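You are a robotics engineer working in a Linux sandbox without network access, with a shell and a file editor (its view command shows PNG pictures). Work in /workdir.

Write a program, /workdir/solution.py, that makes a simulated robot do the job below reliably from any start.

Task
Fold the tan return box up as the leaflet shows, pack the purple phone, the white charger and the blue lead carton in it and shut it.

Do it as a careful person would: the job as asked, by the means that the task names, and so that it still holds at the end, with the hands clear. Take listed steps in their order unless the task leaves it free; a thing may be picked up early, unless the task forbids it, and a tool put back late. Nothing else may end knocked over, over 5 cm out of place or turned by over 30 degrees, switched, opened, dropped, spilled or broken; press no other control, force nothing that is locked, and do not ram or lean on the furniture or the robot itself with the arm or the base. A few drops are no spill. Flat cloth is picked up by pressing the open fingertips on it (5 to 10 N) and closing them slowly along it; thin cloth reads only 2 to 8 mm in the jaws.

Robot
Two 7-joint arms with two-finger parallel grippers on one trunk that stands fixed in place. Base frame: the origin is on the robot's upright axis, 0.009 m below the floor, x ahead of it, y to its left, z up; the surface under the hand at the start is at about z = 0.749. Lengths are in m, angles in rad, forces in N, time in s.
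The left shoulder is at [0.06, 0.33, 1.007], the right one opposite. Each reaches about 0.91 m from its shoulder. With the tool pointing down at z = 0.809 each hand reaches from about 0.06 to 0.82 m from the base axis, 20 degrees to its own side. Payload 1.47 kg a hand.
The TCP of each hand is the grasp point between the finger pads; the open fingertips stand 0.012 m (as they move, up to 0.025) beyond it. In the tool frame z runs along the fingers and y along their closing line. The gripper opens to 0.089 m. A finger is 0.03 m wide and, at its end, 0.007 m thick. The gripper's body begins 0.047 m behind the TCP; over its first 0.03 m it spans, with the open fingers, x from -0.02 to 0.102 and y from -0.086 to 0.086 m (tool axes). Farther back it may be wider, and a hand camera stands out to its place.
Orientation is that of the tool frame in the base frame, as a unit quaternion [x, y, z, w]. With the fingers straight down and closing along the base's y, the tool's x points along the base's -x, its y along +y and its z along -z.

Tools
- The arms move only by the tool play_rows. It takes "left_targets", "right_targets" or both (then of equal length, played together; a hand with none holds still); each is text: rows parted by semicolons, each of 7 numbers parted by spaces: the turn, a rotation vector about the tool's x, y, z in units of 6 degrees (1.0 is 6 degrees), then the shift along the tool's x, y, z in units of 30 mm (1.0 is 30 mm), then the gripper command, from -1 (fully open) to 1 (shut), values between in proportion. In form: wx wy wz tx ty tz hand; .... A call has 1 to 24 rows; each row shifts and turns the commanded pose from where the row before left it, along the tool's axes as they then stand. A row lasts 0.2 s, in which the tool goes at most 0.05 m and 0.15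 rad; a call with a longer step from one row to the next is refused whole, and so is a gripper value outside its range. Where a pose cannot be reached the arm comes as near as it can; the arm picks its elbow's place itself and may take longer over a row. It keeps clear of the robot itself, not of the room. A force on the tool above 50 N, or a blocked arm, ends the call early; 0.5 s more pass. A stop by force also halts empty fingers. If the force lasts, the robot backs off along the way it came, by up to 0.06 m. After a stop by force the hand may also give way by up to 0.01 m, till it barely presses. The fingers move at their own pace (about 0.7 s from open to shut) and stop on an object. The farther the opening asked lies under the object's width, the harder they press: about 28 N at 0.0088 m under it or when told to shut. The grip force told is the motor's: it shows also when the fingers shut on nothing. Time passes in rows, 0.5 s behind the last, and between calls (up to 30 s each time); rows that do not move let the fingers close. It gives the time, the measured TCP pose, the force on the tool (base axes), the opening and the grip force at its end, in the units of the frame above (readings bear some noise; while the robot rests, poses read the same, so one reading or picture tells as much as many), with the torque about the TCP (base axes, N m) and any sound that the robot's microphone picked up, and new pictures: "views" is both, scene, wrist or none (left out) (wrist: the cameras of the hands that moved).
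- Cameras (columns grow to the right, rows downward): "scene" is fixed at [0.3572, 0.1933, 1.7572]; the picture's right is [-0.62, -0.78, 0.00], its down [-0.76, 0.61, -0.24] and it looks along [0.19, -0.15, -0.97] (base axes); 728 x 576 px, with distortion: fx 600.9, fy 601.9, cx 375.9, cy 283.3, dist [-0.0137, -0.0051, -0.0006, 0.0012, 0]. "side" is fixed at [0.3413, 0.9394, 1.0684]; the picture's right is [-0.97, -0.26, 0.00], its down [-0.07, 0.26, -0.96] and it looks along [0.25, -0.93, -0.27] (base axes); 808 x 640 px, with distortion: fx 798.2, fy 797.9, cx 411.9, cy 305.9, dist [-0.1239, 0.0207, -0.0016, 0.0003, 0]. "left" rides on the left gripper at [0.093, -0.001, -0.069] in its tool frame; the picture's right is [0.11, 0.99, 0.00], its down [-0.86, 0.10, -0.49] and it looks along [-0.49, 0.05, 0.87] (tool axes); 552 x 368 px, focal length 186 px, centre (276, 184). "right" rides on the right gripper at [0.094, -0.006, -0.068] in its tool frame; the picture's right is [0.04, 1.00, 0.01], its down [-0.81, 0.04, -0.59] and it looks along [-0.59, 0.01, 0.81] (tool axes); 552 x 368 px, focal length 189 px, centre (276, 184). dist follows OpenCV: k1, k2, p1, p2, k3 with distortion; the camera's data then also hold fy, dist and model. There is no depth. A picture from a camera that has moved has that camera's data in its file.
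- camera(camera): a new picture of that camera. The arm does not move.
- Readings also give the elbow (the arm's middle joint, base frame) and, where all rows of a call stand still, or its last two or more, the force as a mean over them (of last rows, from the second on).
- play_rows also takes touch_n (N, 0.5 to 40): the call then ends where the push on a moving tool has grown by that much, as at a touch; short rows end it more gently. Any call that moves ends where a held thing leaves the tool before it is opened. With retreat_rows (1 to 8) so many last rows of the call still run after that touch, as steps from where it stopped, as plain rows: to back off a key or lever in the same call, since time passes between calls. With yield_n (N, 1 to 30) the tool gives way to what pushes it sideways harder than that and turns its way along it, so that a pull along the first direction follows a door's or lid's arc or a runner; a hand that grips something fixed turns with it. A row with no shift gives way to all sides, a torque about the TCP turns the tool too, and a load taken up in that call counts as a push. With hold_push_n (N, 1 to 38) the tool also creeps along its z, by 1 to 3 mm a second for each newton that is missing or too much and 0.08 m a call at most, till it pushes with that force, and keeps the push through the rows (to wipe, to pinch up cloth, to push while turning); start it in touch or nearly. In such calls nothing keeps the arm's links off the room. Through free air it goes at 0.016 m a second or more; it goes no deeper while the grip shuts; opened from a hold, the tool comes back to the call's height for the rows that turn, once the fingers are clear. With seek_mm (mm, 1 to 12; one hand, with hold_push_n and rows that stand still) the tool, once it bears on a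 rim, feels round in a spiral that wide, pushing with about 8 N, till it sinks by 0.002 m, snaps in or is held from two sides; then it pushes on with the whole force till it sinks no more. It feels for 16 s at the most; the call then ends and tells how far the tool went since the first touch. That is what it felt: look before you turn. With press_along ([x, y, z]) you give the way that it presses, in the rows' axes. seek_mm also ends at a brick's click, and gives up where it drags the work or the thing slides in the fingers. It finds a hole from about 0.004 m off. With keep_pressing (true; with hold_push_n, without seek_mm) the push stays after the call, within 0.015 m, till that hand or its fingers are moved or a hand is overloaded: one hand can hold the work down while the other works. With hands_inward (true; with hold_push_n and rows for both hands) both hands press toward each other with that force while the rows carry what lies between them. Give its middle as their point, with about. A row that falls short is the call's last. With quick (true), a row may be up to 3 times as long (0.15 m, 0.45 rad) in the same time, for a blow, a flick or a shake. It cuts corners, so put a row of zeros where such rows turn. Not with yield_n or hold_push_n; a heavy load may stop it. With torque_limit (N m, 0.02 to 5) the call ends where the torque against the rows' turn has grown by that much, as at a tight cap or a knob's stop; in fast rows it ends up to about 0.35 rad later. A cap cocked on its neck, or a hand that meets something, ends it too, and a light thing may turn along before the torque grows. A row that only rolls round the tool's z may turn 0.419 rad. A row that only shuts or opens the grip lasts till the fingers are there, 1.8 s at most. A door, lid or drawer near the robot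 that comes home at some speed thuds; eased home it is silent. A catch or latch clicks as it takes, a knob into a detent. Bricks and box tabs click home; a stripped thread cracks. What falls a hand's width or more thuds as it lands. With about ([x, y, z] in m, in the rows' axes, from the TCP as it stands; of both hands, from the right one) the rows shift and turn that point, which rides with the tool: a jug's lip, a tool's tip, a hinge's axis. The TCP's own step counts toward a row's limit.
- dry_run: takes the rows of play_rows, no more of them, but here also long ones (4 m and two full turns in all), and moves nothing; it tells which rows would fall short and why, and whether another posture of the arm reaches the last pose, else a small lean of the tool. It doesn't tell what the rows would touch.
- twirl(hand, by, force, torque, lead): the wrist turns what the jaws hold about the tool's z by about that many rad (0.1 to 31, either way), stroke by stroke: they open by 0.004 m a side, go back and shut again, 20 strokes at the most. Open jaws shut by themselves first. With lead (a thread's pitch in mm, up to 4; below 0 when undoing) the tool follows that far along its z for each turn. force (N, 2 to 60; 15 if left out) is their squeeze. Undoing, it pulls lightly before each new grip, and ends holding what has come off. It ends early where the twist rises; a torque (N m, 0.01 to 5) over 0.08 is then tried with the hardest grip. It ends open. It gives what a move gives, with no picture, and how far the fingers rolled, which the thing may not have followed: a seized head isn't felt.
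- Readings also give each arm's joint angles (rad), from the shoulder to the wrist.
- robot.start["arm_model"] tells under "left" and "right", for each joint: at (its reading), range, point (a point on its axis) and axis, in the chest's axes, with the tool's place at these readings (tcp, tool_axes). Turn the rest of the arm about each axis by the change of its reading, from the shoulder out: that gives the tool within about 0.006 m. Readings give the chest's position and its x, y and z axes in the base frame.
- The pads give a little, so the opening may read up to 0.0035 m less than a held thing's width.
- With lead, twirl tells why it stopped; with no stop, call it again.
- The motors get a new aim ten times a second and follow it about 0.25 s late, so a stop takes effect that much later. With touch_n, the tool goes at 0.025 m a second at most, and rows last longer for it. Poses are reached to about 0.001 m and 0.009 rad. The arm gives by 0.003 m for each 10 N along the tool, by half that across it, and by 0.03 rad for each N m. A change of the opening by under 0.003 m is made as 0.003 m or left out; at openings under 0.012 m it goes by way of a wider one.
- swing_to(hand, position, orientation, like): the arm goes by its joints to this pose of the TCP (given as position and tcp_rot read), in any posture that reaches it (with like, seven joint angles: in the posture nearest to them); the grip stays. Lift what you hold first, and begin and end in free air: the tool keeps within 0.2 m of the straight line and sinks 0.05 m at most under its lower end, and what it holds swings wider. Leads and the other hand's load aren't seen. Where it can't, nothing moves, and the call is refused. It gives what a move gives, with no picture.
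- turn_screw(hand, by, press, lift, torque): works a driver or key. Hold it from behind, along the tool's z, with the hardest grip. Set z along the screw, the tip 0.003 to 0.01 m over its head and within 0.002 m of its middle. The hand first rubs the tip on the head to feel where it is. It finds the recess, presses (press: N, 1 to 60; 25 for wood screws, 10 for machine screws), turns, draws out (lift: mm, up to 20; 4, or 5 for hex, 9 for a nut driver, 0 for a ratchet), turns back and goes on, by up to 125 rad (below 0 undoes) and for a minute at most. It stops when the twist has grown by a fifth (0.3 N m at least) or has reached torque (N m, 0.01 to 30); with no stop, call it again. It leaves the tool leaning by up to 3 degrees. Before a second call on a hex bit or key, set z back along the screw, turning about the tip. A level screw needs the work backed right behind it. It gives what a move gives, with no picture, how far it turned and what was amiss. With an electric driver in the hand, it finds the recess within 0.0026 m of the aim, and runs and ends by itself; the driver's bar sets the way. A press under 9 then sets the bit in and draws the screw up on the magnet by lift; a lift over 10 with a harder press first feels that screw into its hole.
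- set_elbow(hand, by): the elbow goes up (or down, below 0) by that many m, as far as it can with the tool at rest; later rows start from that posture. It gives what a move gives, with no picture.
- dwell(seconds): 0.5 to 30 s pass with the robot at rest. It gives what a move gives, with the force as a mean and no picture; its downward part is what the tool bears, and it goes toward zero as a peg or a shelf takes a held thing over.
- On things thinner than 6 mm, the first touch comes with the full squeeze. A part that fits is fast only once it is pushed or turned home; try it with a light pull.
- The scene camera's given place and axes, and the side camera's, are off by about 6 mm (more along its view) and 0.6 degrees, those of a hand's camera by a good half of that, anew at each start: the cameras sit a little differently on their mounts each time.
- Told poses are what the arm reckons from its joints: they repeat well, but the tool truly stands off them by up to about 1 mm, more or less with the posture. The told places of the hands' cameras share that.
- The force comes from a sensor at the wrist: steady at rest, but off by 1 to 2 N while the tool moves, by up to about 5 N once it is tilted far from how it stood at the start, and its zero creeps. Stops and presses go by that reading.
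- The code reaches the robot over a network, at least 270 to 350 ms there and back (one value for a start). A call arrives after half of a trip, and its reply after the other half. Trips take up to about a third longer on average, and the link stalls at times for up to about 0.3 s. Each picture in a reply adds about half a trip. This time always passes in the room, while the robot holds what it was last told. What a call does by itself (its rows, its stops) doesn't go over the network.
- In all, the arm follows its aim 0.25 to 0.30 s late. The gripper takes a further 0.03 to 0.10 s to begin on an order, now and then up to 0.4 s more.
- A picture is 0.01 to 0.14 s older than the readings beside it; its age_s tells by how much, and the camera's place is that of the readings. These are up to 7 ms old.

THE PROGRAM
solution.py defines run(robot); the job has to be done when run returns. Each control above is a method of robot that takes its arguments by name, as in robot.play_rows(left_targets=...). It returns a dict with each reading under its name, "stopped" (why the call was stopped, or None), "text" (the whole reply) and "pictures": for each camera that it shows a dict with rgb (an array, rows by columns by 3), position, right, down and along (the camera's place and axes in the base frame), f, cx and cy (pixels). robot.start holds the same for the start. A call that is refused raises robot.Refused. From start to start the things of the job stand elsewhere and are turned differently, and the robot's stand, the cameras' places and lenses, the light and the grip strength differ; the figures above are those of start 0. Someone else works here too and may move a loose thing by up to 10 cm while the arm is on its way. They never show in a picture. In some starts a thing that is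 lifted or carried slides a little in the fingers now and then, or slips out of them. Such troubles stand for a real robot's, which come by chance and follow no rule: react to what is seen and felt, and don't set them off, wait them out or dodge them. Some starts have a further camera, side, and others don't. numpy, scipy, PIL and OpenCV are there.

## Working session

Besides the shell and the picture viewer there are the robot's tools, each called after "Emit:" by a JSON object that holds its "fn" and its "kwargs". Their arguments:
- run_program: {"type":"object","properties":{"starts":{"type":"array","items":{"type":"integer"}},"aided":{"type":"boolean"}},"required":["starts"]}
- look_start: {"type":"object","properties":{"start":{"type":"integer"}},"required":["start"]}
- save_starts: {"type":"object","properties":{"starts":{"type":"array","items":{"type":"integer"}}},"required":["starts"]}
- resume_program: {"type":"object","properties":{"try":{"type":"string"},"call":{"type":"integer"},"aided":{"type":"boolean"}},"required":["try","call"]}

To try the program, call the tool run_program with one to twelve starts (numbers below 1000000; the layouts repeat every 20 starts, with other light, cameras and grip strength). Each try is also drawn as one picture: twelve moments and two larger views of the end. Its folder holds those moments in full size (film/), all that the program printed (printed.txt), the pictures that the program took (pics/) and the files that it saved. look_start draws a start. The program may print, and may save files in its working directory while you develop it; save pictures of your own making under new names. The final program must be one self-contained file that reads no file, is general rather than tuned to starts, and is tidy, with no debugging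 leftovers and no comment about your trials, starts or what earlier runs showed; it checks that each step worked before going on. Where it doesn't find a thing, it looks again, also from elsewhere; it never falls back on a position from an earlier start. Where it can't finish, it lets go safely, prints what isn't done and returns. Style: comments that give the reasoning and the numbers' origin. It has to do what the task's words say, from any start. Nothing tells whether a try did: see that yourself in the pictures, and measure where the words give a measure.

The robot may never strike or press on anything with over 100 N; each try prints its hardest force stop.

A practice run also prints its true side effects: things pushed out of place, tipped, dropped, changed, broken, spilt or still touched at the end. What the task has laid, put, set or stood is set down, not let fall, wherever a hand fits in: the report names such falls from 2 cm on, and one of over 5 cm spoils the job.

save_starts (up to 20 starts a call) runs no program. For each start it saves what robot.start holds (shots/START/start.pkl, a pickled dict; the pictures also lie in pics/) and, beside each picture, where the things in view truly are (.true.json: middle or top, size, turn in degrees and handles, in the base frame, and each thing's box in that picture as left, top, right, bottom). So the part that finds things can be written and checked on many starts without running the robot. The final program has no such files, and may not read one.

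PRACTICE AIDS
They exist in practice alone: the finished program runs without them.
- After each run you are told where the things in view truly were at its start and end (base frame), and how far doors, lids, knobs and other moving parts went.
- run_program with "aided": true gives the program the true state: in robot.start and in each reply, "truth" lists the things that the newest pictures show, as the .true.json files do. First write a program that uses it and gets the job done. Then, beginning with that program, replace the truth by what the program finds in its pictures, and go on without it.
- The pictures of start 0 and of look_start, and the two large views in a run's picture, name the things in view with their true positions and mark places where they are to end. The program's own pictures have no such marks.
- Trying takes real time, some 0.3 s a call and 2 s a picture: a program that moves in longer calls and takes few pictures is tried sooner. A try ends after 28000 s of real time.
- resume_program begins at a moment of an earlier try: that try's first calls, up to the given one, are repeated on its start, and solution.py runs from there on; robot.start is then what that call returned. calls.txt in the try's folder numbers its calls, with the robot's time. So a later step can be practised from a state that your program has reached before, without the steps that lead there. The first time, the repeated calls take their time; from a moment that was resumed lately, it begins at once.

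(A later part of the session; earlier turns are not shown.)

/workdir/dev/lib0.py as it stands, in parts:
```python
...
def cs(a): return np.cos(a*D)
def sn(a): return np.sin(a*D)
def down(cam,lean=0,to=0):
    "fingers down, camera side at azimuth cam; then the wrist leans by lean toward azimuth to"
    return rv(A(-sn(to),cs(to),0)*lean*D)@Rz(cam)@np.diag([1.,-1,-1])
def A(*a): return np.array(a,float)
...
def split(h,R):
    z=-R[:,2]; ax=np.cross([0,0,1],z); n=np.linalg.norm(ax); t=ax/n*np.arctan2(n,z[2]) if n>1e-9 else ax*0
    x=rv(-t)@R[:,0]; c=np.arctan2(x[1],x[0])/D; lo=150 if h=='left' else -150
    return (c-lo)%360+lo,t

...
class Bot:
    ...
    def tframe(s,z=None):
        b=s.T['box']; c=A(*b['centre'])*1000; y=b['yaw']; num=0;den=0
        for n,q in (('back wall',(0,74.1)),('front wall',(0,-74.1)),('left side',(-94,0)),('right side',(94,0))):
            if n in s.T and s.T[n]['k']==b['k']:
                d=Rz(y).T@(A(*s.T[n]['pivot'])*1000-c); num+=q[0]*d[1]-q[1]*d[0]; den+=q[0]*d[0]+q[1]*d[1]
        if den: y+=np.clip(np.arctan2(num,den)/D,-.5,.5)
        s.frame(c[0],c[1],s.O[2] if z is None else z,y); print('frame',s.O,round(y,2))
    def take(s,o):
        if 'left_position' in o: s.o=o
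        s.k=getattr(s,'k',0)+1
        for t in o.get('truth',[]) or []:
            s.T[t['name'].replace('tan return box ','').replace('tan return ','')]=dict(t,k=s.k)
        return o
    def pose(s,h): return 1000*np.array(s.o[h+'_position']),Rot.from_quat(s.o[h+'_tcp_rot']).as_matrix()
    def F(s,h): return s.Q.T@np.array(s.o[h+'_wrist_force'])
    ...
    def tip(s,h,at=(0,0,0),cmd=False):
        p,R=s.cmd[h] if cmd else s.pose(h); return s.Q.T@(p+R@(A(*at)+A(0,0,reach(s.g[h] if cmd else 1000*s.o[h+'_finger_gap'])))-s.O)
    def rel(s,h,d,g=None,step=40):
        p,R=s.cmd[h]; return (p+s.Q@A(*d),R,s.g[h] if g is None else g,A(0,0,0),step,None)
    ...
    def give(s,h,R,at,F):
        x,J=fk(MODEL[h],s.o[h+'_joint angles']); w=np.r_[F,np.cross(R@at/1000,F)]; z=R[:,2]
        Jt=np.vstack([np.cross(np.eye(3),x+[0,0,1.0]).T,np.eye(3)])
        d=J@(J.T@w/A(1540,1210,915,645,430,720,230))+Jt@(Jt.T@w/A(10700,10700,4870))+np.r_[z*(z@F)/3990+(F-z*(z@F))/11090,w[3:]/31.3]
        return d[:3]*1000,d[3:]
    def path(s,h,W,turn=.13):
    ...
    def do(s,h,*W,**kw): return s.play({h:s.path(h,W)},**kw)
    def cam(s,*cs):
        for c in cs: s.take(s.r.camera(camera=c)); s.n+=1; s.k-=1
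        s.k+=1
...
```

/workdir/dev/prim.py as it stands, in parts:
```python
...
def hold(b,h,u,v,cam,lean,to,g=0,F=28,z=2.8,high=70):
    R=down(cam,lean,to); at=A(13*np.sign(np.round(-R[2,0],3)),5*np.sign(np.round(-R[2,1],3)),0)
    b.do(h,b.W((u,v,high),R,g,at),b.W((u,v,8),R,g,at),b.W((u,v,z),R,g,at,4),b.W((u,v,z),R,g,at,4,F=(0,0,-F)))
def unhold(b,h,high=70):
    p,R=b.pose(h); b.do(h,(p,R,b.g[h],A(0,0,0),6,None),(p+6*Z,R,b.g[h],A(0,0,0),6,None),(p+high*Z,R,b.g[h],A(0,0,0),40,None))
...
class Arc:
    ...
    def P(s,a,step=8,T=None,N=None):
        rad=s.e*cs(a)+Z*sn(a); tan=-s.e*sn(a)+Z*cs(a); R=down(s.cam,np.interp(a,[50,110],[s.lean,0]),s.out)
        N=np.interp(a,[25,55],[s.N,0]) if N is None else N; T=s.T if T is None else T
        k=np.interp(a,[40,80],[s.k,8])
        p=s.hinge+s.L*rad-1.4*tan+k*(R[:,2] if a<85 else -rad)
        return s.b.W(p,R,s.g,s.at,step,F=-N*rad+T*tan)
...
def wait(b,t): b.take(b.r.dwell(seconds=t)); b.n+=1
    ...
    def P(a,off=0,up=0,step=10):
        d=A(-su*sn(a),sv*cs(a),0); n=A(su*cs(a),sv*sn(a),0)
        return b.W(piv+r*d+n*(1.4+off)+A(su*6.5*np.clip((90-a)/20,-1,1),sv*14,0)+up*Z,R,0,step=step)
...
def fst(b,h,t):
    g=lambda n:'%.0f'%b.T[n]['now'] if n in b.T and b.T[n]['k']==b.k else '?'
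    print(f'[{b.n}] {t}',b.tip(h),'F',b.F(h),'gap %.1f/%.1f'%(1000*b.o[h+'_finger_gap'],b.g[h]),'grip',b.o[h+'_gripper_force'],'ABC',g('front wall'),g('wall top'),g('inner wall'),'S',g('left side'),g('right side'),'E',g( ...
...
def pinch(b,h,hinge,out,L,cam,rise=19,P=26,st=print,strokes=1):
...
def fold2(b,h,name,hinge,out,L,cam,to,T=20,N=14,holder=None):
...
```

View /workdir/dev/a.png

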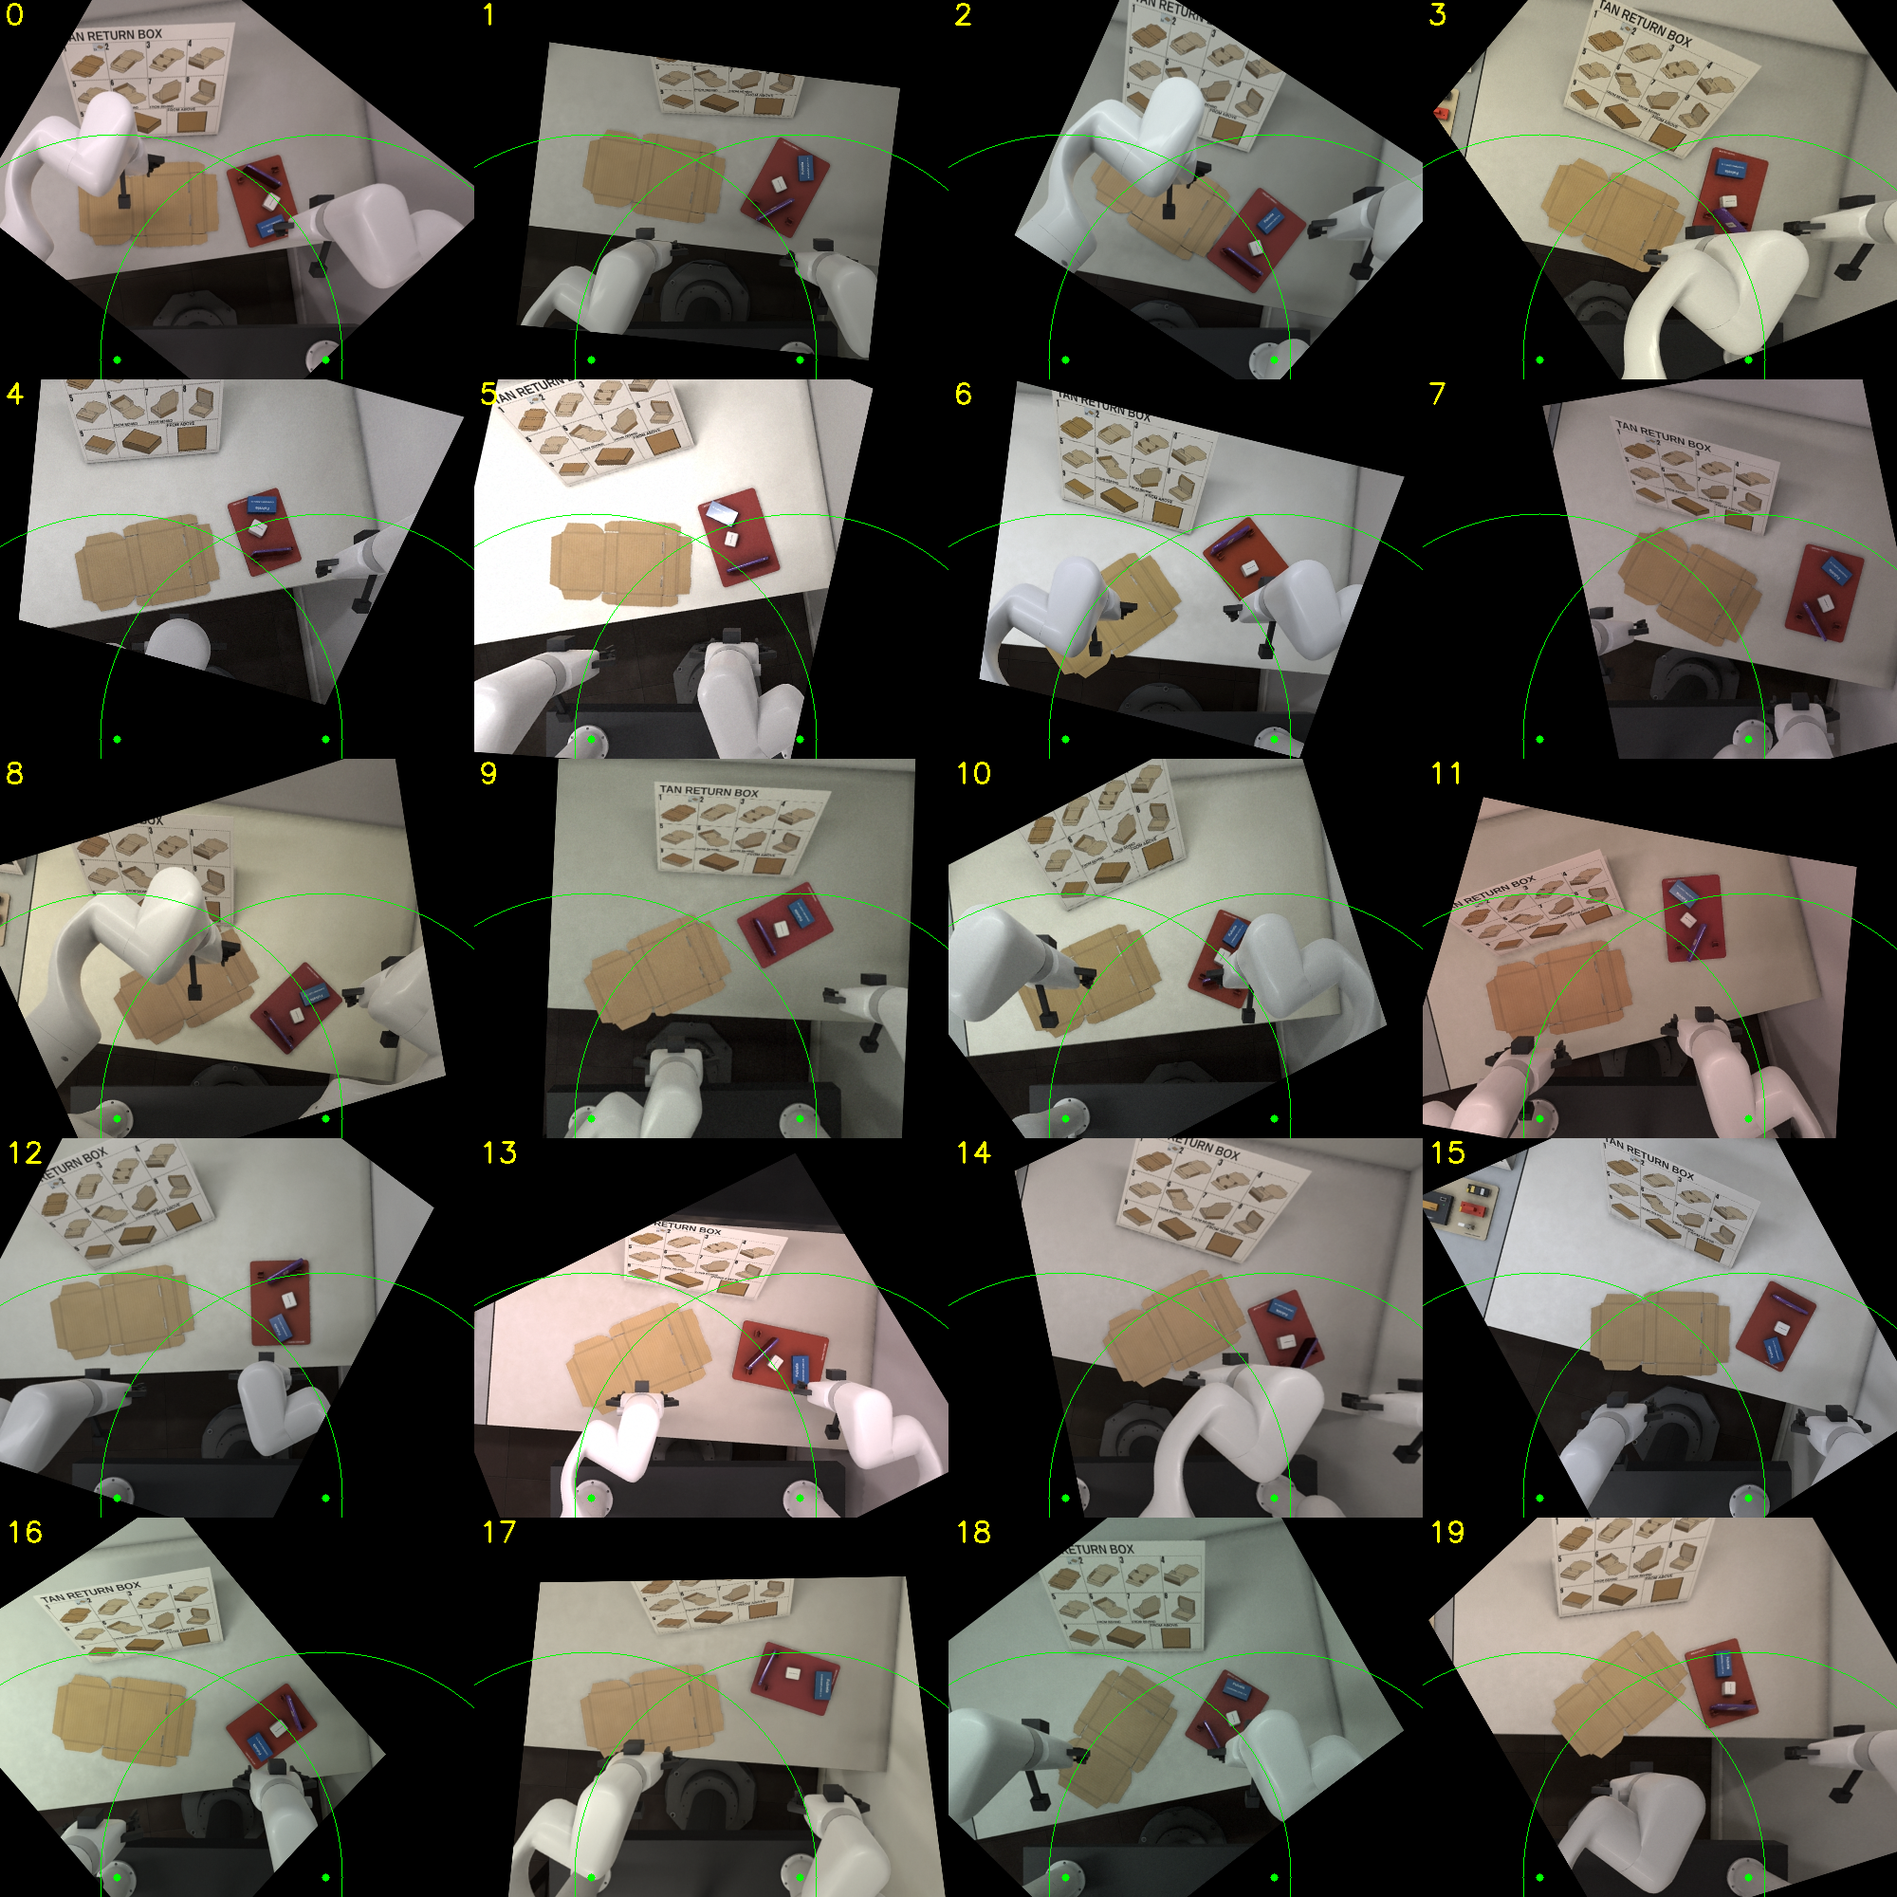

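```bash
cd /workdir && cat >> dev/prim.py <<'E'
def swing(b,h,w):
    q,Q,g,at,_,_=w; p=(q-Q@at)/1000; s={'left':-1,'right':1}[h]; az=np.arctan2(p[1]+s*.33,p[0]-.06); cam=split(h,Q)[0]-360*(s<0)
    b.take(b.r.swing_to(hand=h,position=list(p),orientation=list(Rot.from_matrix(Q).as_quat()),like=[s*az,.5,0,1.5,0,1.1,s*(az-cam*D)])); b.n+=1
    b.cmd[h]=(p*1000,Q); print('swing',h,b.o[h+'_joint angles'],b.o[h+'_elbow'],b.pose(h)[0]-p*1000,b.o['stopped'],b.o['time_s'])
def fold3(b,h,name,hinge,out,L,cam,to,holder=None):
    e=A(cs(out),sn(out),0); sg=np.sign(down(cam)[:,1]@e); H0=A(*hinge,1.4)
    def st(t): print(f'[{b.n}] {t}',b.tip(h),'F',b.F(h),'gap %.1f'%(1000*b.o[h+'_finger_gap']),name,b.T[name]['now'] if name in b.T and b.T[name]['k']==b.k else '?',(b.Q.T@(A(*b.T['box']['centre'])*1000-b.O))[:2],b.T['box']['yaw'],'H',b.F(holder))
    def W(p,lean,step=10,F=None,g=44): return b.W(p,down(cam,lean,out),g,(0,sg*g/2,0),step,F)
    rad=lambda a:e*cs(a)+Z*sn(a); tan=lambda a:Z*cs(a)-e*sn(a); P=lambda a,r=L:H0+r*rad(a)-1.4*tan(a)
    b.do(h,W(P(0,L+6)+60*Z,2,40),W(P(0,L+6)+6*Z,2,40),W(P(0,L+6),2,3,-3*Z)); b.cam(h); st('land')
    o=[W(P(0),2,3,-3*Z)]+[W(P(0),2,3,-3*Z-12*e)]*3
    o+=[W(P(a)+k*down(cam,l,out)[:,2],l,F=-n*rad(a)+t*tan(a)) for a,k,l,n,t in ((2,0,2,12,1),(6,0,3,12,3),(12,0,4,12,6),(20,0,5,11,6),(30,0,6,9,6),(42,1,6,5,6),(54,3,6,0,6),(66,6,5,0,6),(80,7,3,0,6))]
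    o+=[W(P(a,L-7),0,F=7*tan(a)) for a in (93,to)]
    b.do(h,*o); wait(b,2); st(to)
    b.do(h,*[W(P(a,L-7),0) for a in np.linspace(to-10,to*.45,5)],W(P(40)+40*Z,0,20)); st('free')
E
cat > dev/e2.py <<'E'
def run(robot):
    b=Bot(robot); b.cam('right'); b.tframe(749); W=b.W; h='right'
    b.do(h,W((0,-70,55),down(0),24),W((0,-68,55),down(0)),W((0,-68,55),down(0)),W((0,-68,43),down(0),step=5),W((0,-68,41),down(0),step=4,F=-20*Z)); fst(b,h,'press'); wait(b,2)
    b.do(h,W((0,-68,43),down(0),step=4),W((0,-68,90),down(0))); fst(b,h,'off')
    b.do('left',b.rel('left',(0,0,60))); b.do('left',W((0,260,150),down(360)))
    swing(b,'left',W((0,260,150),down(450)))
    hold(b,'right',0,150,0,35,-90,F=34,high=90); b.cam('left'); b.tframe(); b.st()
    fold3(b,'left','right lid wing',(89.5,210),0,29.5,450,105,'right'); b.tframe()
    fold3(b,'left','left lid wing',(-89.5,210),180,29.5,450,105,'right'); b.tframe()
    b.do('left',W((0,280,90),down(450),44),W((0,280,90),down(360),44))
    fold3(b,'left','lid flap',(0,249.9),90,29.7,360,105,'right'); b.cam('left'); b.st()
E
cat dev/lib0.py dev/prim.py dev/e2.py > solution.py
```

```text
(no output)
```

Emit:
{"fn": "resume_program", "kwargs": {"try": "040_start0", "call": 137, "aided": true}}

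```text
start 0: the program ran to its end; ended at 380 s after 26 calls; force stops 0; side effects: return box lid is still touched; picture: runs/041_start0/film.png
truly, at the start (base frame, m): tan return box middle [0.558, 0.165, 0.751], turned 2.0 degrees; purple phone middle [0.631, -0.121, 0.784], turned 4.0 degrees; tan return box inside top [0.558, 0.166, 0.752], turned 2.0 degrees; white charger middle [0.559, -0.155, 0.766], turned 148.0 degrees; blue lead carton middle [0.484, -0.155, 0.765], turned 112.0 degrees; tan return box back wall middle [0.555, 0.258, 0.751], turned to -0.0 degrees (shut 90.0, open 0.0); tan return box right back ear middle [0.668, 0.26, 0.751], turned to 0.0 degrees (shut 90.0, open 0.0); tan return box lid middle [0.553, 0.346, 0.751], turned to 0.0 degrees (shut 90.0, open 0.0); tan return box right lid wing middle [0.656, 0.351, 0.751], turned to 0.0 degrees (shut 90.0, open 0.0); tan return box right side middle [0.671, 0.168, 0.751], turned to 0.0 degrees (shut 90.0, open 0.0); tan return box left back ear middle [0.443, 0.254, 0.751], turned to 0.0 degrees (shut 90.0, open 0.0); red job board middle [0.564, -0.139, 0.762], turned -74.0 degrees; tan return box left lid wing middle [0.449, 0.345, 0.751], turned to 0.0 degrees (shut 90.0, open 0.0); tan return box lid flap middle [0.55, 0.429, 0.751], turned to 0.0 degrees (shut 90.0, open 0.0); tan return box left side middle [0.445, 0.161, 0.751], turned to 0.0 degrees (shut 90.0, open 0.0); tan return box front wall middle [0.561, 0.071, 0.751], turned to -0.0 degrees (shut 90.0, open 0.0)
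truly, at the end (base frame, m): tan return box middle [0.555, 0.166, 0.751], turned 1.0 degrees; purple phone middle [0.631, -0.121, 0.784], turned 4.0 degrees; white charger middle [0.559, -0.155, 0.766], turned 148.0 degrees; blue lead carton middle [0.484, -0.155, 0.765], turned 112.0 degrees; tan return box back wall middle [0.553, 0.259, 0.751], turned to -0.1 degrees (shut 90.0, open 0.0); tan return box lid middle [0.551, 0.347, 0.751], turned to 0.1 degrees (shut 90.0, open 0.0); tan return box lid flap middle [0.549, 0.43, 0.752], turned to 6.9 degrees (shut 90.0, open 0.0); tan return box right back ear middle [0.626, 0.239, 0.77], turned to 88.5 degrees (shut 90.0, open 0.0); tan return box left back ear middle [0.482, 0.234, 0.769], turned to 90.8 degrees (shut 90.0, open 0.0); tan return box right lid wing middle [0.654, 0.352, 0.752], turned to 4.9 degrees (shut 90.0, open 0.0); tan return box left lid wing middle [0.447, 0.347, 0.751], turned to 0.1 degrees (shut 90.0, open 0.0); tan return box right side middle [0.65, 0.168, 0.77], turned to 88.5 degrees (shut 90.0, open 0.0); tan return box left side middle [0.462, 0.163, 0.77], turned to 91.8 degrees (shut 90.0, open 0.0); tan return box inner wall middle [0.557, 0.098, 0.771], turned to 93.7 degrees (shut 90.0, open 0.0); tan return box wall top middle [0.557, 0.095, 0.789], turned to 85.2 degrees (shut 90.0, open 0.0); tan return box front wall middle [0.557, 0.091, 0.77], turned to 89.2 degrees (shut 90.0, open 0.0)
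truly, parts that move: tan return box back wall turns from 90 (shut) to 0 (open) degrees: -0 at the start, -0.1 to 0.1 on the way, -0.1 at the end; tan return box right back ear turns from 90 (shut) to 0 (open) degrees: 0 at the start, 0 to 88.5 on the way, 88.5 at the end; tan return box lid turns from 90 (shut) to 0 (open) degrees: 0 at the start, -0.1 to 0.1 on the way, 0.1 at the end; tan return box right lid wing turns from 90 (shut) to 0 (open) degrees: 0 at the start, 0 to 4.9 on the way, 4.9 at the end; tan return box right side turns from 90 (shut) to 0 (open) degrees: 0 at the start, 0 to 90.9 on the way, 88.5 at the end; tan return box left back ear turns from 90 (shut) to 0 (open) degrees: 0 at the start, 0 to 90.8 on the way, 90.8 at the end; tan return box left lid wing turns from 90 (shut) to 0 (open) degrees: 0 at the start, 0 to 0.1 on the way, 0.1 at the end; tan return box lid flap turns from 90 (shut) to 0 (open) degrees: 0 at the start, 0 to 6.9 on the way, 6.9 at the end
frame [556. 163. 749.] 1.2
   note: ['heard: click, click']
[2] press [ -0.  -69.8  41. ] F [-0.2  1.5 19.8] gap 0.0/0.0 grip 22.1 ABC 89 84 95 S 92 88 E ? 89 [0. 0.] 1.0
[4] off [  0.3 -69.6  90.2] F [-0.4 -0.1  0. ] gap 0.0/0.0 grip 20.2 ABC 89 85 94 S 92 88 E ? 90 [0. 0.] 1.0
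   off left [ -2.2   0.4 -18.8]
swing left [-0.171, 0.143, -0.017, 1.998, 0.002, 1.0, 1.403] [0.1519, 0.3471, 1.2901] [ 0.6  0.2 -0.7] None 330.1
frame [554. 165. 749.] 1.11
[9]  t=334.8 l:[  1.4 257.7 150.3] F[ 0.2 -0.3 -0.5] g0.0 r:[  3.2 149.7   4. ] F[-1.7 -3.7 25.9] g0.0 IW=94 LBE=91 LS=92 RBE=88 RS=88 WT=85 | box [0. 0. 2.] 1.0 0 
[11] land [102.6 209.9   1.5] F [-1.1 -0.2  3.8] gap 43.9 right lid wing 0.1 [0. 0.] 1.0 H [-2.  -3.9 25.9]
[13] 105 [ 56.7 209.9  20.1] F [ 0.1 -0.3 -0.4] gap 43.6 right lid wing 4.9 [0. 1.] 2.0 H [-3.5 -3.  26.2]
[14] free [ 90.9 210.3  60.2] F [ 0.1 -0.2 -0.4] gap 43.6 right lid wing 4.9 [0. 1.] 2.0 H [-3.8 -3.  26.2]
frame [554. 166. 749.] 1.76
[16] land [-102.5  209.4    1.1] F [ 0.1 -0.8  4.2] gap 43.9 left lid wing 0.1 [0. 0.] 2.0 H [-3.5 -2.6 26. ]
[18] 105 [-58.3 209.6  25.6] F [-0.1  0.3 -0.2] gap 43.6 left lid wing 0.1 [ 1. -0.] 1.0 H [-0.4 -0.3 24.8]
[19] free [-91.5 209.5  59.3] F [ 0.3 -0.  -0.5] gap 43.6 left lid wing 0.1 [ 1. -0.] 1.0 H [-0.1 -0.4 24.6]
frame [555. 166. 749.] 1.3
[22] land [ -0.7 262.9   1.6] F [-1.6  0.2  4.8] gap 43.6 lid flap 0.0 [0. 0.] 1.0 H [ 0.2  0.1 24.6]
[24] 105 [ -0.3 218.   22.6] F [ 0.2  0.3 -0.2] gap 43.6 lid flap 6.9 [0. 0.] 1.0 H [-0.6 -1.1 25.1]
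[25] free [ -0.1 251.6  60.4] F [-0.2 -0.1 -0.3] gap 43.6 lid flap 6.9 [0. 0.] 1.0 H [-0.5 -1.2 25.2]
[26]  t=379.5 l:[ -0.1 251.6  60.4] F[-0.2 -0.1 -0.3] g43.6 r:[  3.4 149.6   3.9] F[-0.5 -1.2 25.2] g0.0 IW=94 LBE=91 LS=92 LF=7 RBE=88 RLW=5 RS=88 WT=85 | box [0. 0. 2.] 1.0 0
```

```bash
cd /workdir
cat > dev/e2.py <<'E'
def run(robot):
    b=Bot(robot); b.cam('left'); b.tframe(749); W=b.W; h='right'
    b.do(h,b.rel(h,(0,0,50)))
    hold(b,'right',0,146,0,42,-90,F=36,high=30); b.cam('left'); b.tframe(); b.st()
    fold2(b,'left','right lid wing',(89.5,213),0,29.5,450,108,holder='right'); b.tframe()
    fold2(b,'left','left lid wing',(-89.5,213),180,29.5,450,108,holder='right'); b.tframe()
    b.do('left',W((0,280,90),down(450),44),W((0,280,90),down(360),44))
    fold2(b,'left','lid flap',(0,249.9),90,29.7,360,108,holder='right'); b.cam('left'); b.st()
E
cat dev/lib0.py dev/prim.py dev/e2.py > solution.py
```

```text
(no output)
```

Emit:
{"fn": "resume_program", "kwargs": {"try": "041_start0", "call": 146, "aided": true}}

```text
start 0: the program ran to its end; ended at 412 s after 36 calls; force stops 0; side effects: return box lid is still touched; picture: runs/042_start0/film.png
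truly, at the start (base frame, m): tan return box middle [0.558, 0.165, 0.751], turned 2.0 degrees; purple phone middle [0.631, -0.121, 0.784], turned 4.0 degrees; tan return box inside top [0.558, 0.166, 0.752], turned 2.0 degrees; white charger middle [0.559, -0.155, 0.766], turned 148.0 degrees; blue lead carton middle [0.484, -0.155, 0.765], turned 112.0 degrees; tan return box back wall middle [0.555, 0.258, 0.751], turned to -0.0 degrees (shut 90.0, open 0.0); tan return box right back ear middle [0.668, 0.26, 0.751], turned to 0.0 degrees (shut 90.0, open 0.0); tan return box lid middle [0.553, 0.346, 0.751], turned to 0.0 degrees (shut 90.0, open 0.0); tan return box right lid wing middle [0.656, 0.351, 0.751], turned to 0.0 degrees (shut 90.0, open 0.0); tan return box right side middle [0.671, 0.168, 0.751], turned to 0.0 degrees (shut 90.0, open 0.0); tan return box left back ear middle [0.443, 0.254, 0.751], turned to 0.0 degrees (shut 90.0, open 0.0); red job board middle [0.564, -0.139, 0.762], turned -74.0 degrees; tan return box left lid wing middle [0.449, 0.345, 0.751], turned to 0.0 degrees (shut 90.0, open 0.0); tan return box lid flap middle [0.55, 0.429, 0.751], turned to 0.0 degrees (shut 90.0, open 0.0); tan return box left side middle [0.445, 0.161, 0.751], turned to 0.0 degrees (shut 90.0, open 0.0); tan return box front wall middle [0.561, 0.071, 0.751], turned to -0.0 degrees (shut 90.0, open 0.0)
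truly, at the end (base frame, m): tan return box middle [0.564, 0.128, 0.751], turned 4.0 degrees; purple phone middle [0.631, -0.121, 0.784], turned 4.0 degrees; tan return box inside top [0.564, 0.13, 0.752], turned 4.0 degrees; white charger middle [0.559, -0.155, 0.766], turned 148.0 degrees; blue lead carton middle [0.484, -0.155, 0.765], turned 112.0 degrees; tan return box lid middle [0.55, 0.309, 0.751], turned to 0.0 degrees (shut 90.0, open 0.0); tan return box lid flap middle [0.544, 0.391, 0.757], turned to 27.1 degrees (shut 90.0, open 0.0); tan return box back wall middle [0.557, 0.221, 0.751], turned to -0.0 degrees (shut 90.0, open 0.0); tan return box right lid wing middle [0.653, 0.319, 0.754], turned to 13.5 degrees (shut 90.0, open 0.0); tan return box left lid wing middle [0.447, 0.304, 0.755], turned to 17.9 degrees (shut 90.0, open 0.0); tan return box right back ear middle [0.631, 0.205, 0.77], turned to 88.3 degrees (shut 90.0, open 0.0); tan return box left back ear middle [0.487, 0.193, 0.769], turned to 90.7 degrees (shut 90.0, open 0.0); tan return box right side middle [0.658, 0.135, 0.77], turned to 88.5 degrees (shut 90.0, open 0.0); tan return box left side middle [0.471, 0.121, 0.77], turned to 91.8 degrees (shut 90.0, open 0.0); tan return box inner wall middle [0.569, 0.061, 0.771], turned to 93.7 degrees (shut 90.0, open 0.0); tan return box wall top middle [0.569, 0.057, 0.789], turned to 85.2 degrees (shut 90.0, open 0.0)
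truly, parts that move: tan return box back wall turns from 90 (shut) to 0 (open) degrees: -0 at the start, -0 to -0 on the way, -0 at the end; tan return box right back ear turns from 90 (shut) to 0 (open) degrees: 0 at the start, 0 to 88.5 on the way, 88.3 at the end; tan return box lid turns from 90 (shut) to 0 (open) degrees: 0 at the start, 0 to 0.9 on the way, 0 at the end; tan return box right lid wing turns from 90 (shut) to 0 (open) degrees: 0 at the start, 0 to 36.2 on the way, 13.5 at the end; tan return box right side turns from 90 (shut) to 0 (open) degrees: 0 at the start, 0 to 88.5 on the way, 88.5 at the end; tan return box left back ear turns from 90 (shut) to 0 (open) degrees: 0 at the start, 0 to 90.8 on the way, 90.7 at the end; tan return box left lid wing turns from 90 (shut) to 0 (open) degrees: 0 at the start, 0 to 37.8 on the way, 17.9 at the end; tan return box lid flap turns from 90 (shut) to 0 (open) degrees: 0 at the start, 0 to 55.3 on the way, 27.1 at the end
 row 17 (right hand): the arm was blocked (hand on something outside); the commanded pose is now the measured one
frame [551. 162. 749.] 1.3
[4]  t=342.6 l:[  6.2 260.8 150.1] F[ 0.   0.  -0.4] g0.0 r:[  4.2 153.2   6.2] F[-1.4  0.5  2.4] g0.0 IW=94 LBE=91 LS=92 RBE=88 RS=88 WT=85 | box [0. 0. 2.] 1.0 0 
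[6] shut [ 84.9 213.3   1.1] F [-0.9  0.3 13.6] gap 72.9 right lid wing 0.1 [0. 0.] 1.0 H [-0.3  0.6  3.3]
[7] top [ 84.3 213.6  10.3] F [ 4.9 -1.  22.7] gap 62.0 right lid wing 36.2 [0. 0.] 1.0 H [-0.9  0.5  3.4]
[8] held [ 84.2 213.6  10.2] F [ 4.3 -0.1 23.6] gap 62.0 right lid wing 36.2 [0. 0.] 1.0 H [-1.1  0.5  3.5]
[9] off [ 83.8 213.1   8.5] F [-0.3 -0.1 -0.3] gap 79.9 right lid wing 9.8 [0. 0.] 1.0 H [-1.5  0.8  3.7]
[13] 108 [ 58.7 213.3  18.6] F [ 0.3 -0.  -0.1] gap 43.9 right lid wing 13.5 [-4.2 -6.9] 8.0 H [-1.7  0.3  3.9]
[14] free [ 82.6 213.6  45.4] F [ 0.2  0.1 -0.4] gap 43.9 right lid wing 13.5 [-4.2 -6.9] 8.0 H [-1.2  1.   3.6]
frame [547. 155. 749.] 7.92
[16] shut [-81.3 213.    1. ] F [-1.1 -0.4 19.1] gap 73.9 left lid wing 0.0 [ 1.  -0.1] 8.0 H [-0.6  1.3  3.4]
[17] top [-82.4 213.2  10.8] F [ 0.9 -0.  23.4] gap 62.0 left lid wing 37.8 [ 1.  -0.1] 8.0 H [-1.3  0.9  3.6]
[18] held [-82.5 213.2  10.8] F [ 0.7  0.2 23.5] gap 62.0 left lid wing 37.6 [ 1.  -0.1] 8.0 H [-0.9  1.1  3.5]
[19] off [-84.4 212.9   9.4] F [-0.1  0.  -0.6] gap 79.9 left lid wing 17.5 [ 1.  -0.1] 8.0 H [-1.2  0.7  3.8]
[23] 108 [-60.5 213.3  21.2] F [-3.5  1.1 -2.7] gap 44.9 left lid wing 37.8 [12.2 -6.7] 3.0 H [2.3 0.3 5.2]
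[24] free [-83.6 212.6  46.3] F [-0.1  0.3 -0.4] gap 43.9 left lid wing 17.9 [12.2 -6.7] 3.0 H [0.4 0.1 3.9]
frame [560. 150. 749.] 2.84
[27] shut [  0.6 243.4   1. ] F [-2.9 -0.5 15.7] gap 73.3 lid flap 0.1 [-1.  0.] 3.0 H [0.1 0.5 3.6]
[28] top [  0.5 243.8  10.2] F [ 3.1  4.9 24. ] gap 62.4 lid flap 36.3 [-1.  0.] 3.0 H [-0.9 -3.7  3.8]
[29] held [  0.3 243.9  10.1] F [ 2.7  5.1 24.1] gap 62.0 lid flap 36.2 [-1.  0.] 3.0 H [-0.9 -4.   4. ]
[30] off [  0.1 244.2   8.5] F [ 0.1  0.1 -0.1] gap 80.5 lid flap 13.4 [-1.9  1.1] 3.0 H [-0.2  0.   4.2]
[34] 108 [ -0.6 224.   20. ] F [ 0.2  8.6 -0.5] gap 43.6 lid flap 55.3 [  2.9 -22.2] 4.0 H [-1.3 -5.3  5.2]
[35] free [ -0.3 243.1  45.9] F [ 0.   0.2 -0.2] gap 43.6 lid flap 27.1 [  2.9 -22.2] 4.0 H [0.6 0.2 3.9]
[36]  t=411.9 l:[ -0.3 243.1  45.9] F[ 0.   0.2 -0.2] g43.6 r:[  0.7 164.8   6. ] F[0.6 0.2 3.9] g0.0 IW=94 LBE=91 LLW=18 LS=92 LF=27 RBE=88 RLW=14 RS=88 WT=85 | box [  2.9 -22.2   2. ] 4.0 0
```

```bash
cd /workdir && ./p | head -8; ls runs/042_start0 runs/042_start0/film runs/042_start0/pics; ./v - 'film/.*' 4 0.6
```

```text
runs/042_start0/
frame [554. 165. 749.] 1.11
   off right [ -6.4  -3.7 -27.8]
   stopped: stopped in row 17 (right hand): the arm was blocked (hand on something outside); the commanded pose is now the measured one
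frame [551. 162. 749.] 1.3
[4]  t=342.6 l:[  6.2 260.8 150.1] F[ 0.   0.  -0.4] g0.0 r:[  4.2 153.2   6.2] F[-1.4  0.5  2.4] g0.0 IW=94 LBE=91 LS=92 RBE=88 RS=88 WT=85 | box [0. 0. 2.] 1.0 0 
[6] shut [ 84.9 213.3   1.1] F [-0.9  0.3 13.6] gap 72.9 right lid wing 0.1 [0. 0.] 1.0 H [-0.3  0.6  3.3]
[7] top [ 84.3 213.6  10.3] F [ 4.9 -1.  22.7] gap 62.0 right lid wing 36.2 [0. 0.] 1.0 H [-0.9  0.5  3.4]
runs/042_start0:
calls.txt
film
film.png
log.pkl
pics
printed.txt
solution.py

runs/042_start0/film:
00_312s.png
01_330s.png
02_330s.png
03_348s.png
04_348s.png
05_368s.png
06_368s.png
07_390s.png
08_390s.png
09_412s.png
10_412s.png
11_412s.png

runs/042_start0/pics:
194_left.json
194_left.png
195_left.json
195_left.png
198_left.json
198_left.png
205_left.json
205_left.png
216_left.json
216_left.png
228_left.json
228_left.png
234_left.json
234_left.png
12 (720, 1536, 3)
```

View /workdir/runs/042_start0/film.png

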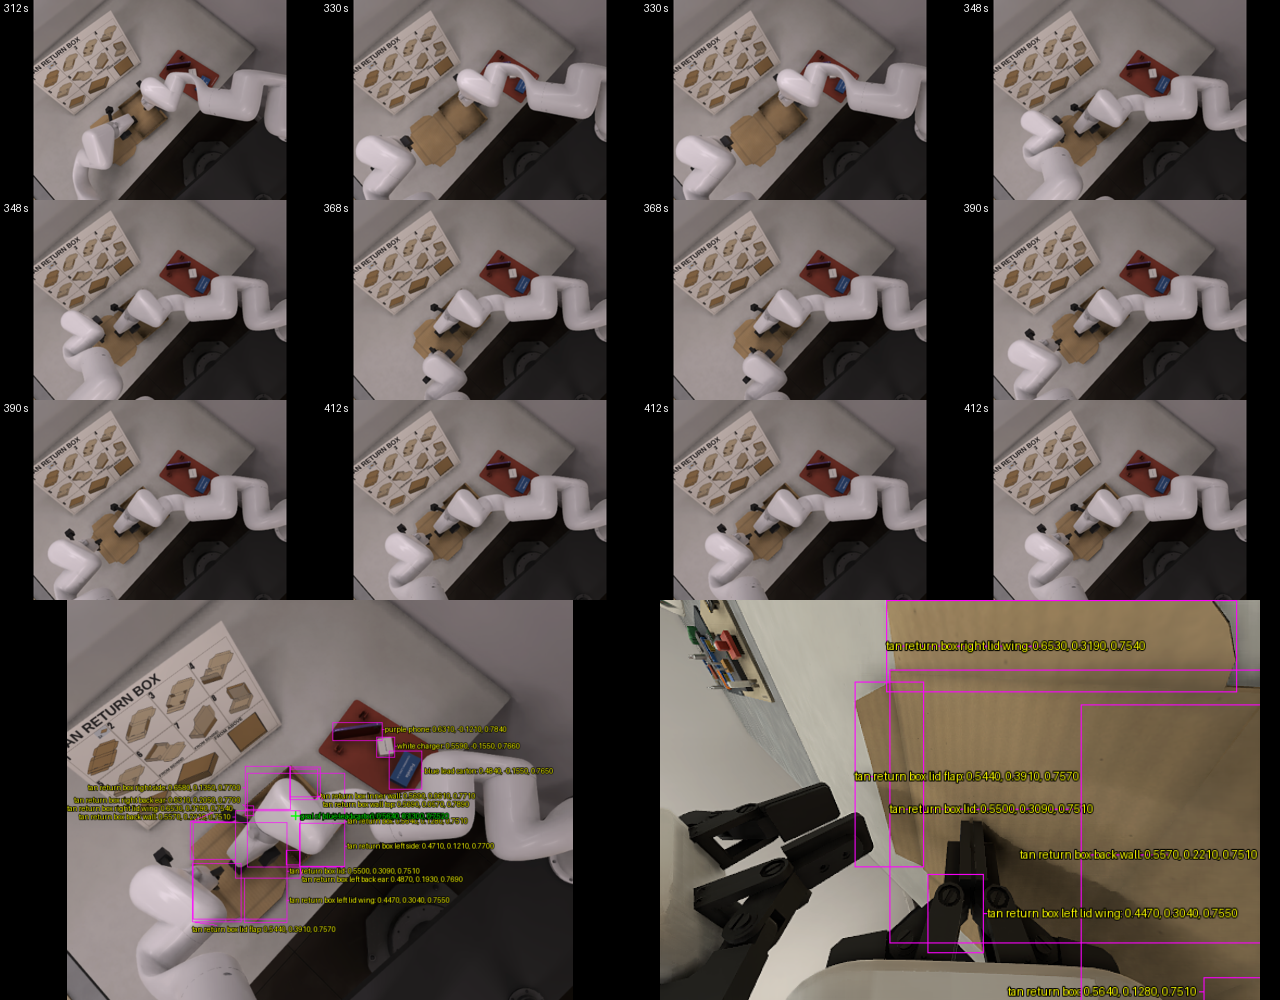

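```bash
cd /workdir
python3 - <<'E'
s=open('dev/lib0.py').read()
s=s.replace("        return d[:3]*1000,d[3:]","        d*=min(1,.025/max(np.linalg.norm(d[:3]),1e-9))\n        return d[:3]*1000,d[3:]")
open('dev/lib0.py','w').write(s)
E
cat >> dev/prim.py <<'E'
def lidup(b,h,cam):
    sg=np.sign(down(cam)[1,1]); Y=A(0,1,0)
    def W(p,lean,step=10,F=None,g=60): return b.W(p,down(cam,lean,90),g,(0,sg*g/2,0),step,F)
    rad=lambda a:Y*cs(a)+Z*sn(a); tan=lambda a:Z*cs(a)-Y*sn(a); P=lambda a,r=175.8:A(0,74.1,1.4)+r*rad(a)+1.4*Y
    b.do(h,W((0,275,50),0,40),W((0,275,3),0,15),W((0,256,3),0,5,-3*Y)); b.st('flap')
    o=[W(P(a)-k*Z+d*Y,0,F=-3*Y+1.3*tan(a)) for a,k,d in ((5,0,4),(12,0,2),(20,0,0),(30,1,0),(40,3,0))]
    b.do(h,*o); b.st(40); b.cam(h)
    b.do(h,*[W(P(a)-k*Z,0,15,F=1.3*tan(a)) for a,k in ((52,6),(64,10),(76,14),(88,16),(100,18))]); b.st(90); wait(b,2)
    b.do(h,*[W(P(a)-16*Z,0,25) for a in (88,76,64,52,42)]); b.do(h,b.rel(h,(0,0,60))); b.st('free')
E
cat >> dev/e2.py <<'E'
    unhold(b,'right',60); hold(b,'right',0,-20,0,15,-90,F=15,high=70); b.tframe(); lidup(b,'left',360); b.cam('side','left'); b.st()
E
cat dev/lib0.py dev/prim.py dev/e2.py > solution.py
```

```text
(no output)
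```

Emit:
{"fn": "resume_program", "kwargs": {"try": "041_start0", "call": 146, "aided": true}}

```text
start 0: the program ran to its end; ended at 435 s after 47 calls; force stops 0; side effects: return box is still touched; picture: runs/043_start0/film.png
truly, at the start (base frame, m): tan return box middle [0.558, 0.165, 0.751], turned 2.0 degrees; purple phone middle [0.631, -0.121, 0.784], turned 4.0 degrees; tan return box inside top [0.558, 0.166, 0.752], turned 2.0 degrees; white charger middle [0.559, -0.155, 0.766], turned 148.0 degrees; blue lead carton middle [0.484, -0.155, 0.765], turned 112.0 degrees; tan return box back wall middle [0.555, 0.258, 0.751], turned to -0.0 degrees (shut 90.0, open 0.0); tan return box right back ear middle [0.668, 0.26, 0.751], turned to 0.0 degrees (shut 90.0, open 0.0); tan return box lid middle [0.553, 0.346, 0.751], turned to 0.0 degrees (shut 90.0, open 0.0); tan return box right lid wing middle [0.656, 0.351, 0.751], turned to 0.0 degrees (shut 90.0, open 0.0); tan return box right side middle [0.671, 0.168, 0.751], turned to 0.0 degrees (shut 90.0, open 0.0); tan return box left back ear middle [0.443, 0.254, 0.751], turned to 0.0 degrees (shut 90.0, open 0.0); red job board middle [0.564, -0.139, 0.762], turned -74.0 degrees; tan return box left lid wing middle [0.449, 0.345, 0.751], turned to 0.0 degrees (shut 90.0, open 0.0); tan return box lid flap middle [0.55, 0.429, 0.751], turned to 0.0 degrees (shut 90.0, open 0.0); tan return box left side middle [0.445, 0.161, 0.751], turned to 0.0 degrees (shut 90.0, open 0.0); tan return box front wall middle [0.561, 0.071, 0.751], turned to -0.0 degrees (shut 90.0, open 0.0)
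truly, at the end (base frame, m): tan return box middle [0.552, 0.162, 0.751], turned 1.0 degrees; purple phone middle [0.631, -0.121, 0.784], turned 4.0 degrees; tan return box inside top [0.552, 0.164, 0.752], turned 1.0 degrees; white charger middle [0.559, -0.155, 0.766], turned 148.0 degrees; blue lead carton middle [0.484, -0.155, 0.765], turned 112.0 degrees; tan return box inner wall middle [0.553, 0.095, 0.771], turned to 93.7 degrees (shut 90.0, open 0.0); tan return box wall top middle [0.553, 0.091, 0.789], turned to 85.2 degrees (shut 90.0, open 0.0); tan return box front wall middle [0.553, 0.088, 0.77], turned to 89.2 degrees (shut 90.0, open 0.0); tan return box lid flap middle [0.548, 0.376, 0.859], turned to 57.3 degrees (shut 90.0, open 0.0); tan return box right front ear middle [0.624, 0.092, 0.77], turned to 89.5 degrees (shut 90.0, open 0.0); tan return box left side middle [0.459, 0.16, 0.77], turned to 91.8 degrees (shut 90.0, open 0.0); tan return box right side middle [0.646, 0.164, 0.77], turned to 88.5 degrees (shut 90.0, open 0.0); tan return box left back ear middle [0.479, 0.231, 0.769], turned to 90.8 degrees (shut 90.0, open 0.0); tan return box back wall middle [0.55, 0.255, 0.752], turned to 4.1 degrees (shut 90.0, open 0.0); tan return box right back ear middle [0.623, 0.235, 0.77], turned to 88.5 degrees (shut 90.0, open 0.0); tan return box lid middle [0.549, 0.326, 0.799], turned to 37.0 degrees (shut 90.0, open 0.0)
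truly, parts that move: tan return box back wall turns from 90 (shut) to 0 (open) degrees: -0 at the start, -0.1 to 17.1 on the way, 4.1 at the end; tan return box right back ear turns from 90 (shut) to 0 (open) degrees: 0 at the start, 0 to 88.5 on the way, 88.5 at the end; tan return box lid turns from 90 (shut) to 0 (open) degrees: 0 at the start, 0 to 80.4 on the way, 37 at the end; tan return box right lid wing turns from 90 (shut) to 0 (open) degrees: 0 at the start, 0 to 109.1 on the way, 58.7 at the end; tan return box right side turns from 90 (shut) to 0 (open) degrees: 0 at the start, 0 to 88.5 on the way, 88.5 at the end; tan return box left back ear turns from 90 (shut) to 0 (open) degrees: 0 at the start, 0 to 90.8 on the way, 90.8 at the end; tan return box left lid wing turns from 90 (shut) to 0 (open) degrees: 0 at the start, 0 to 103.3 on the way, 55.4 at the end; tan return box lid flap turns from 90 (shut) to 0 (open) degrees: 0 at the start, 0 to 106.6 on the way, 57.3 at the end
.6 [0. 0.] 1.0 H [-1.7  1.2 21.3]
[18] held [-82.4 212.9  10.1] F [ 0.8  0.1 23. ] gap 62.0 left lid wing 36.5 [0. 0.] 1.0 H [-2.   0.9 21.6]
[19] off [-83.8 212.3   9.8] F [ 0.1  0.1 -0.1] gap 79.5 left lid wing 16.5 [0. 0.] 1.0 H [-2.8 -0.1 22.5]
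[23] 108 [-60.3 213.   24.1] F [-3.7  0.2  3.1] gap 44.9 left lid wing 103.3 [0. 0.] 1.0 H [-1.3  0.3 21.9]
[24] free [-83.  213.7  46.9] F [ 0.1  0.2 -0.3] gap 43.6 left lid wing 55.4 [0. 0.] 1.0 H [-1.3  0.1 21.9]
frame [551. 162. 749.] 1.12
[27] shut [  0.1 243.2   1.1] F [-2.2 -1.2 14.5] gap 73.3 lid flap 0.0 [ 1. -0.] 1.0 H [-0.7  1.  21.4]
[28] top [  0.3 243.6  10.1] F [ 2.4  3.8 24.1] gap 62.0 lid flap 36.6 [ 1. -0.] 1.0 H [-0.5  1.2 21.3]
[29] held [  0.2 243.6  10.1] F [ 2.2  4.1 23.8] gap 62.0 lid flap 36.5 [ 1. -0.] 1.0 H [-0.7  0.9 21.4]
[30] off [ -0.5 244.4   9.9] F [ 0.   0.1 -0.1] gap 80.5 lid flap 12.6 [ 1. -0.] 1.0 H [-1.7 -0.2 22.2]
[34] 108 [  0.3 221.6  23.4] F [0.4 3.7 2. ] gap 44.9 lid flap 106.6 [ 1. -0.] 1.0 H [-1.3  0.  22. ]
[35] free [ -0.2 244.2  47.1] F [-0.1  0.3 -0.2] gap 44.6 lid flap 57.1 [ 1. -0.] 1.0 H [-1.   0.5 21.7]
[36]  t=409.5 l:[ -0.2 244.2  47.1] F[-0.1  0.3 -0.2] g44.6 r:[  4.6 152.4   5.6] F[-1.   0.5 21.7] g0.0 IW=94 LBE=91 LLW=55 LS=92 LF=57 RBE=88 RLW=59 RS=88 WT=85 | box [ 1. -0.  2.] 1.0 0 
frame [552. 162. 749.] 1.2
[39] flap t=419.1 l:[  0.3 224.3   3.9] F[0.5 2.8 1.6] g60.7 r:[ -0.2 -15.4   3. ] F[-4.  -2.  20.3] g0.0 FW=89 IW=94 LBE=91 LLW=55 LS=92 LF=83 RLW=59 RS=88 WT=85 | box [0. 0. 2.] 1.0 0 
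[40] 40 t=422.9 l:[  0.1 177.9 112.7] F[-0.1  2.6  0.1] g60.7 r:[ -0.1 -15.3   2.9] F[-4.3 -2.3 20.7] g0.0 BW=17 FW=89 IW=94 LBE=91 LLW=55 LS=92 LID=28 LF=63 RLW=59 RS=88 WT=85 | box [0. 0. 2.] 1.0 0 
   note: ['left hand out of reach, approached as far as the arm can: row 14 (row 14: the arm would meet the other arm; short by 0.012 m and 0.0 rad)']
   off left [-0.3 24.5  3.8]
[42] 90 t=427.0 l:[  0.2  38.6 160.3] F[0.4 1.1 0.5] g60.4 r:[ -0.1 -15.3   2.9] F[-4.2 -2.3 20.8] g0.0 BW=17 FW=89 IW=94 LBE=91 LS=92 LID=80 LF=62 RBE=88 RFE=90 RS=88 WT=85 | box [0. 0. 2.] 1.0 0 
[45] free t=433.8 l:[ -0.5 175.9 162.3] F[ 0.   0.2 -0.4] g60.4 r:[  0.  -15.3   3. ] F[-3.5 -1.7 20.1] g0.0 BW=4 FW=89 IW=94 LBE=91 LS=92 LID=37 LF=57 RBE=88 RFE=90 RS=88 WT=85 | box [0. 0. 2.] 1.0 0 
[47]  t=433.8 l:[ -0.5 175.9 162.3] F[ 0.   0.2 -0.4] g60.4 r:[  0.  -15.3   3. ] F[-3.5 -1.7 20.1] g0.0 BW=4 FW=89 IW=94 LBE=91 LS=92 LID=37 LF=57 RBE=88 RFE=90 RS=88 WT=85 | box [0. 0. 2.] 1.0 0
```

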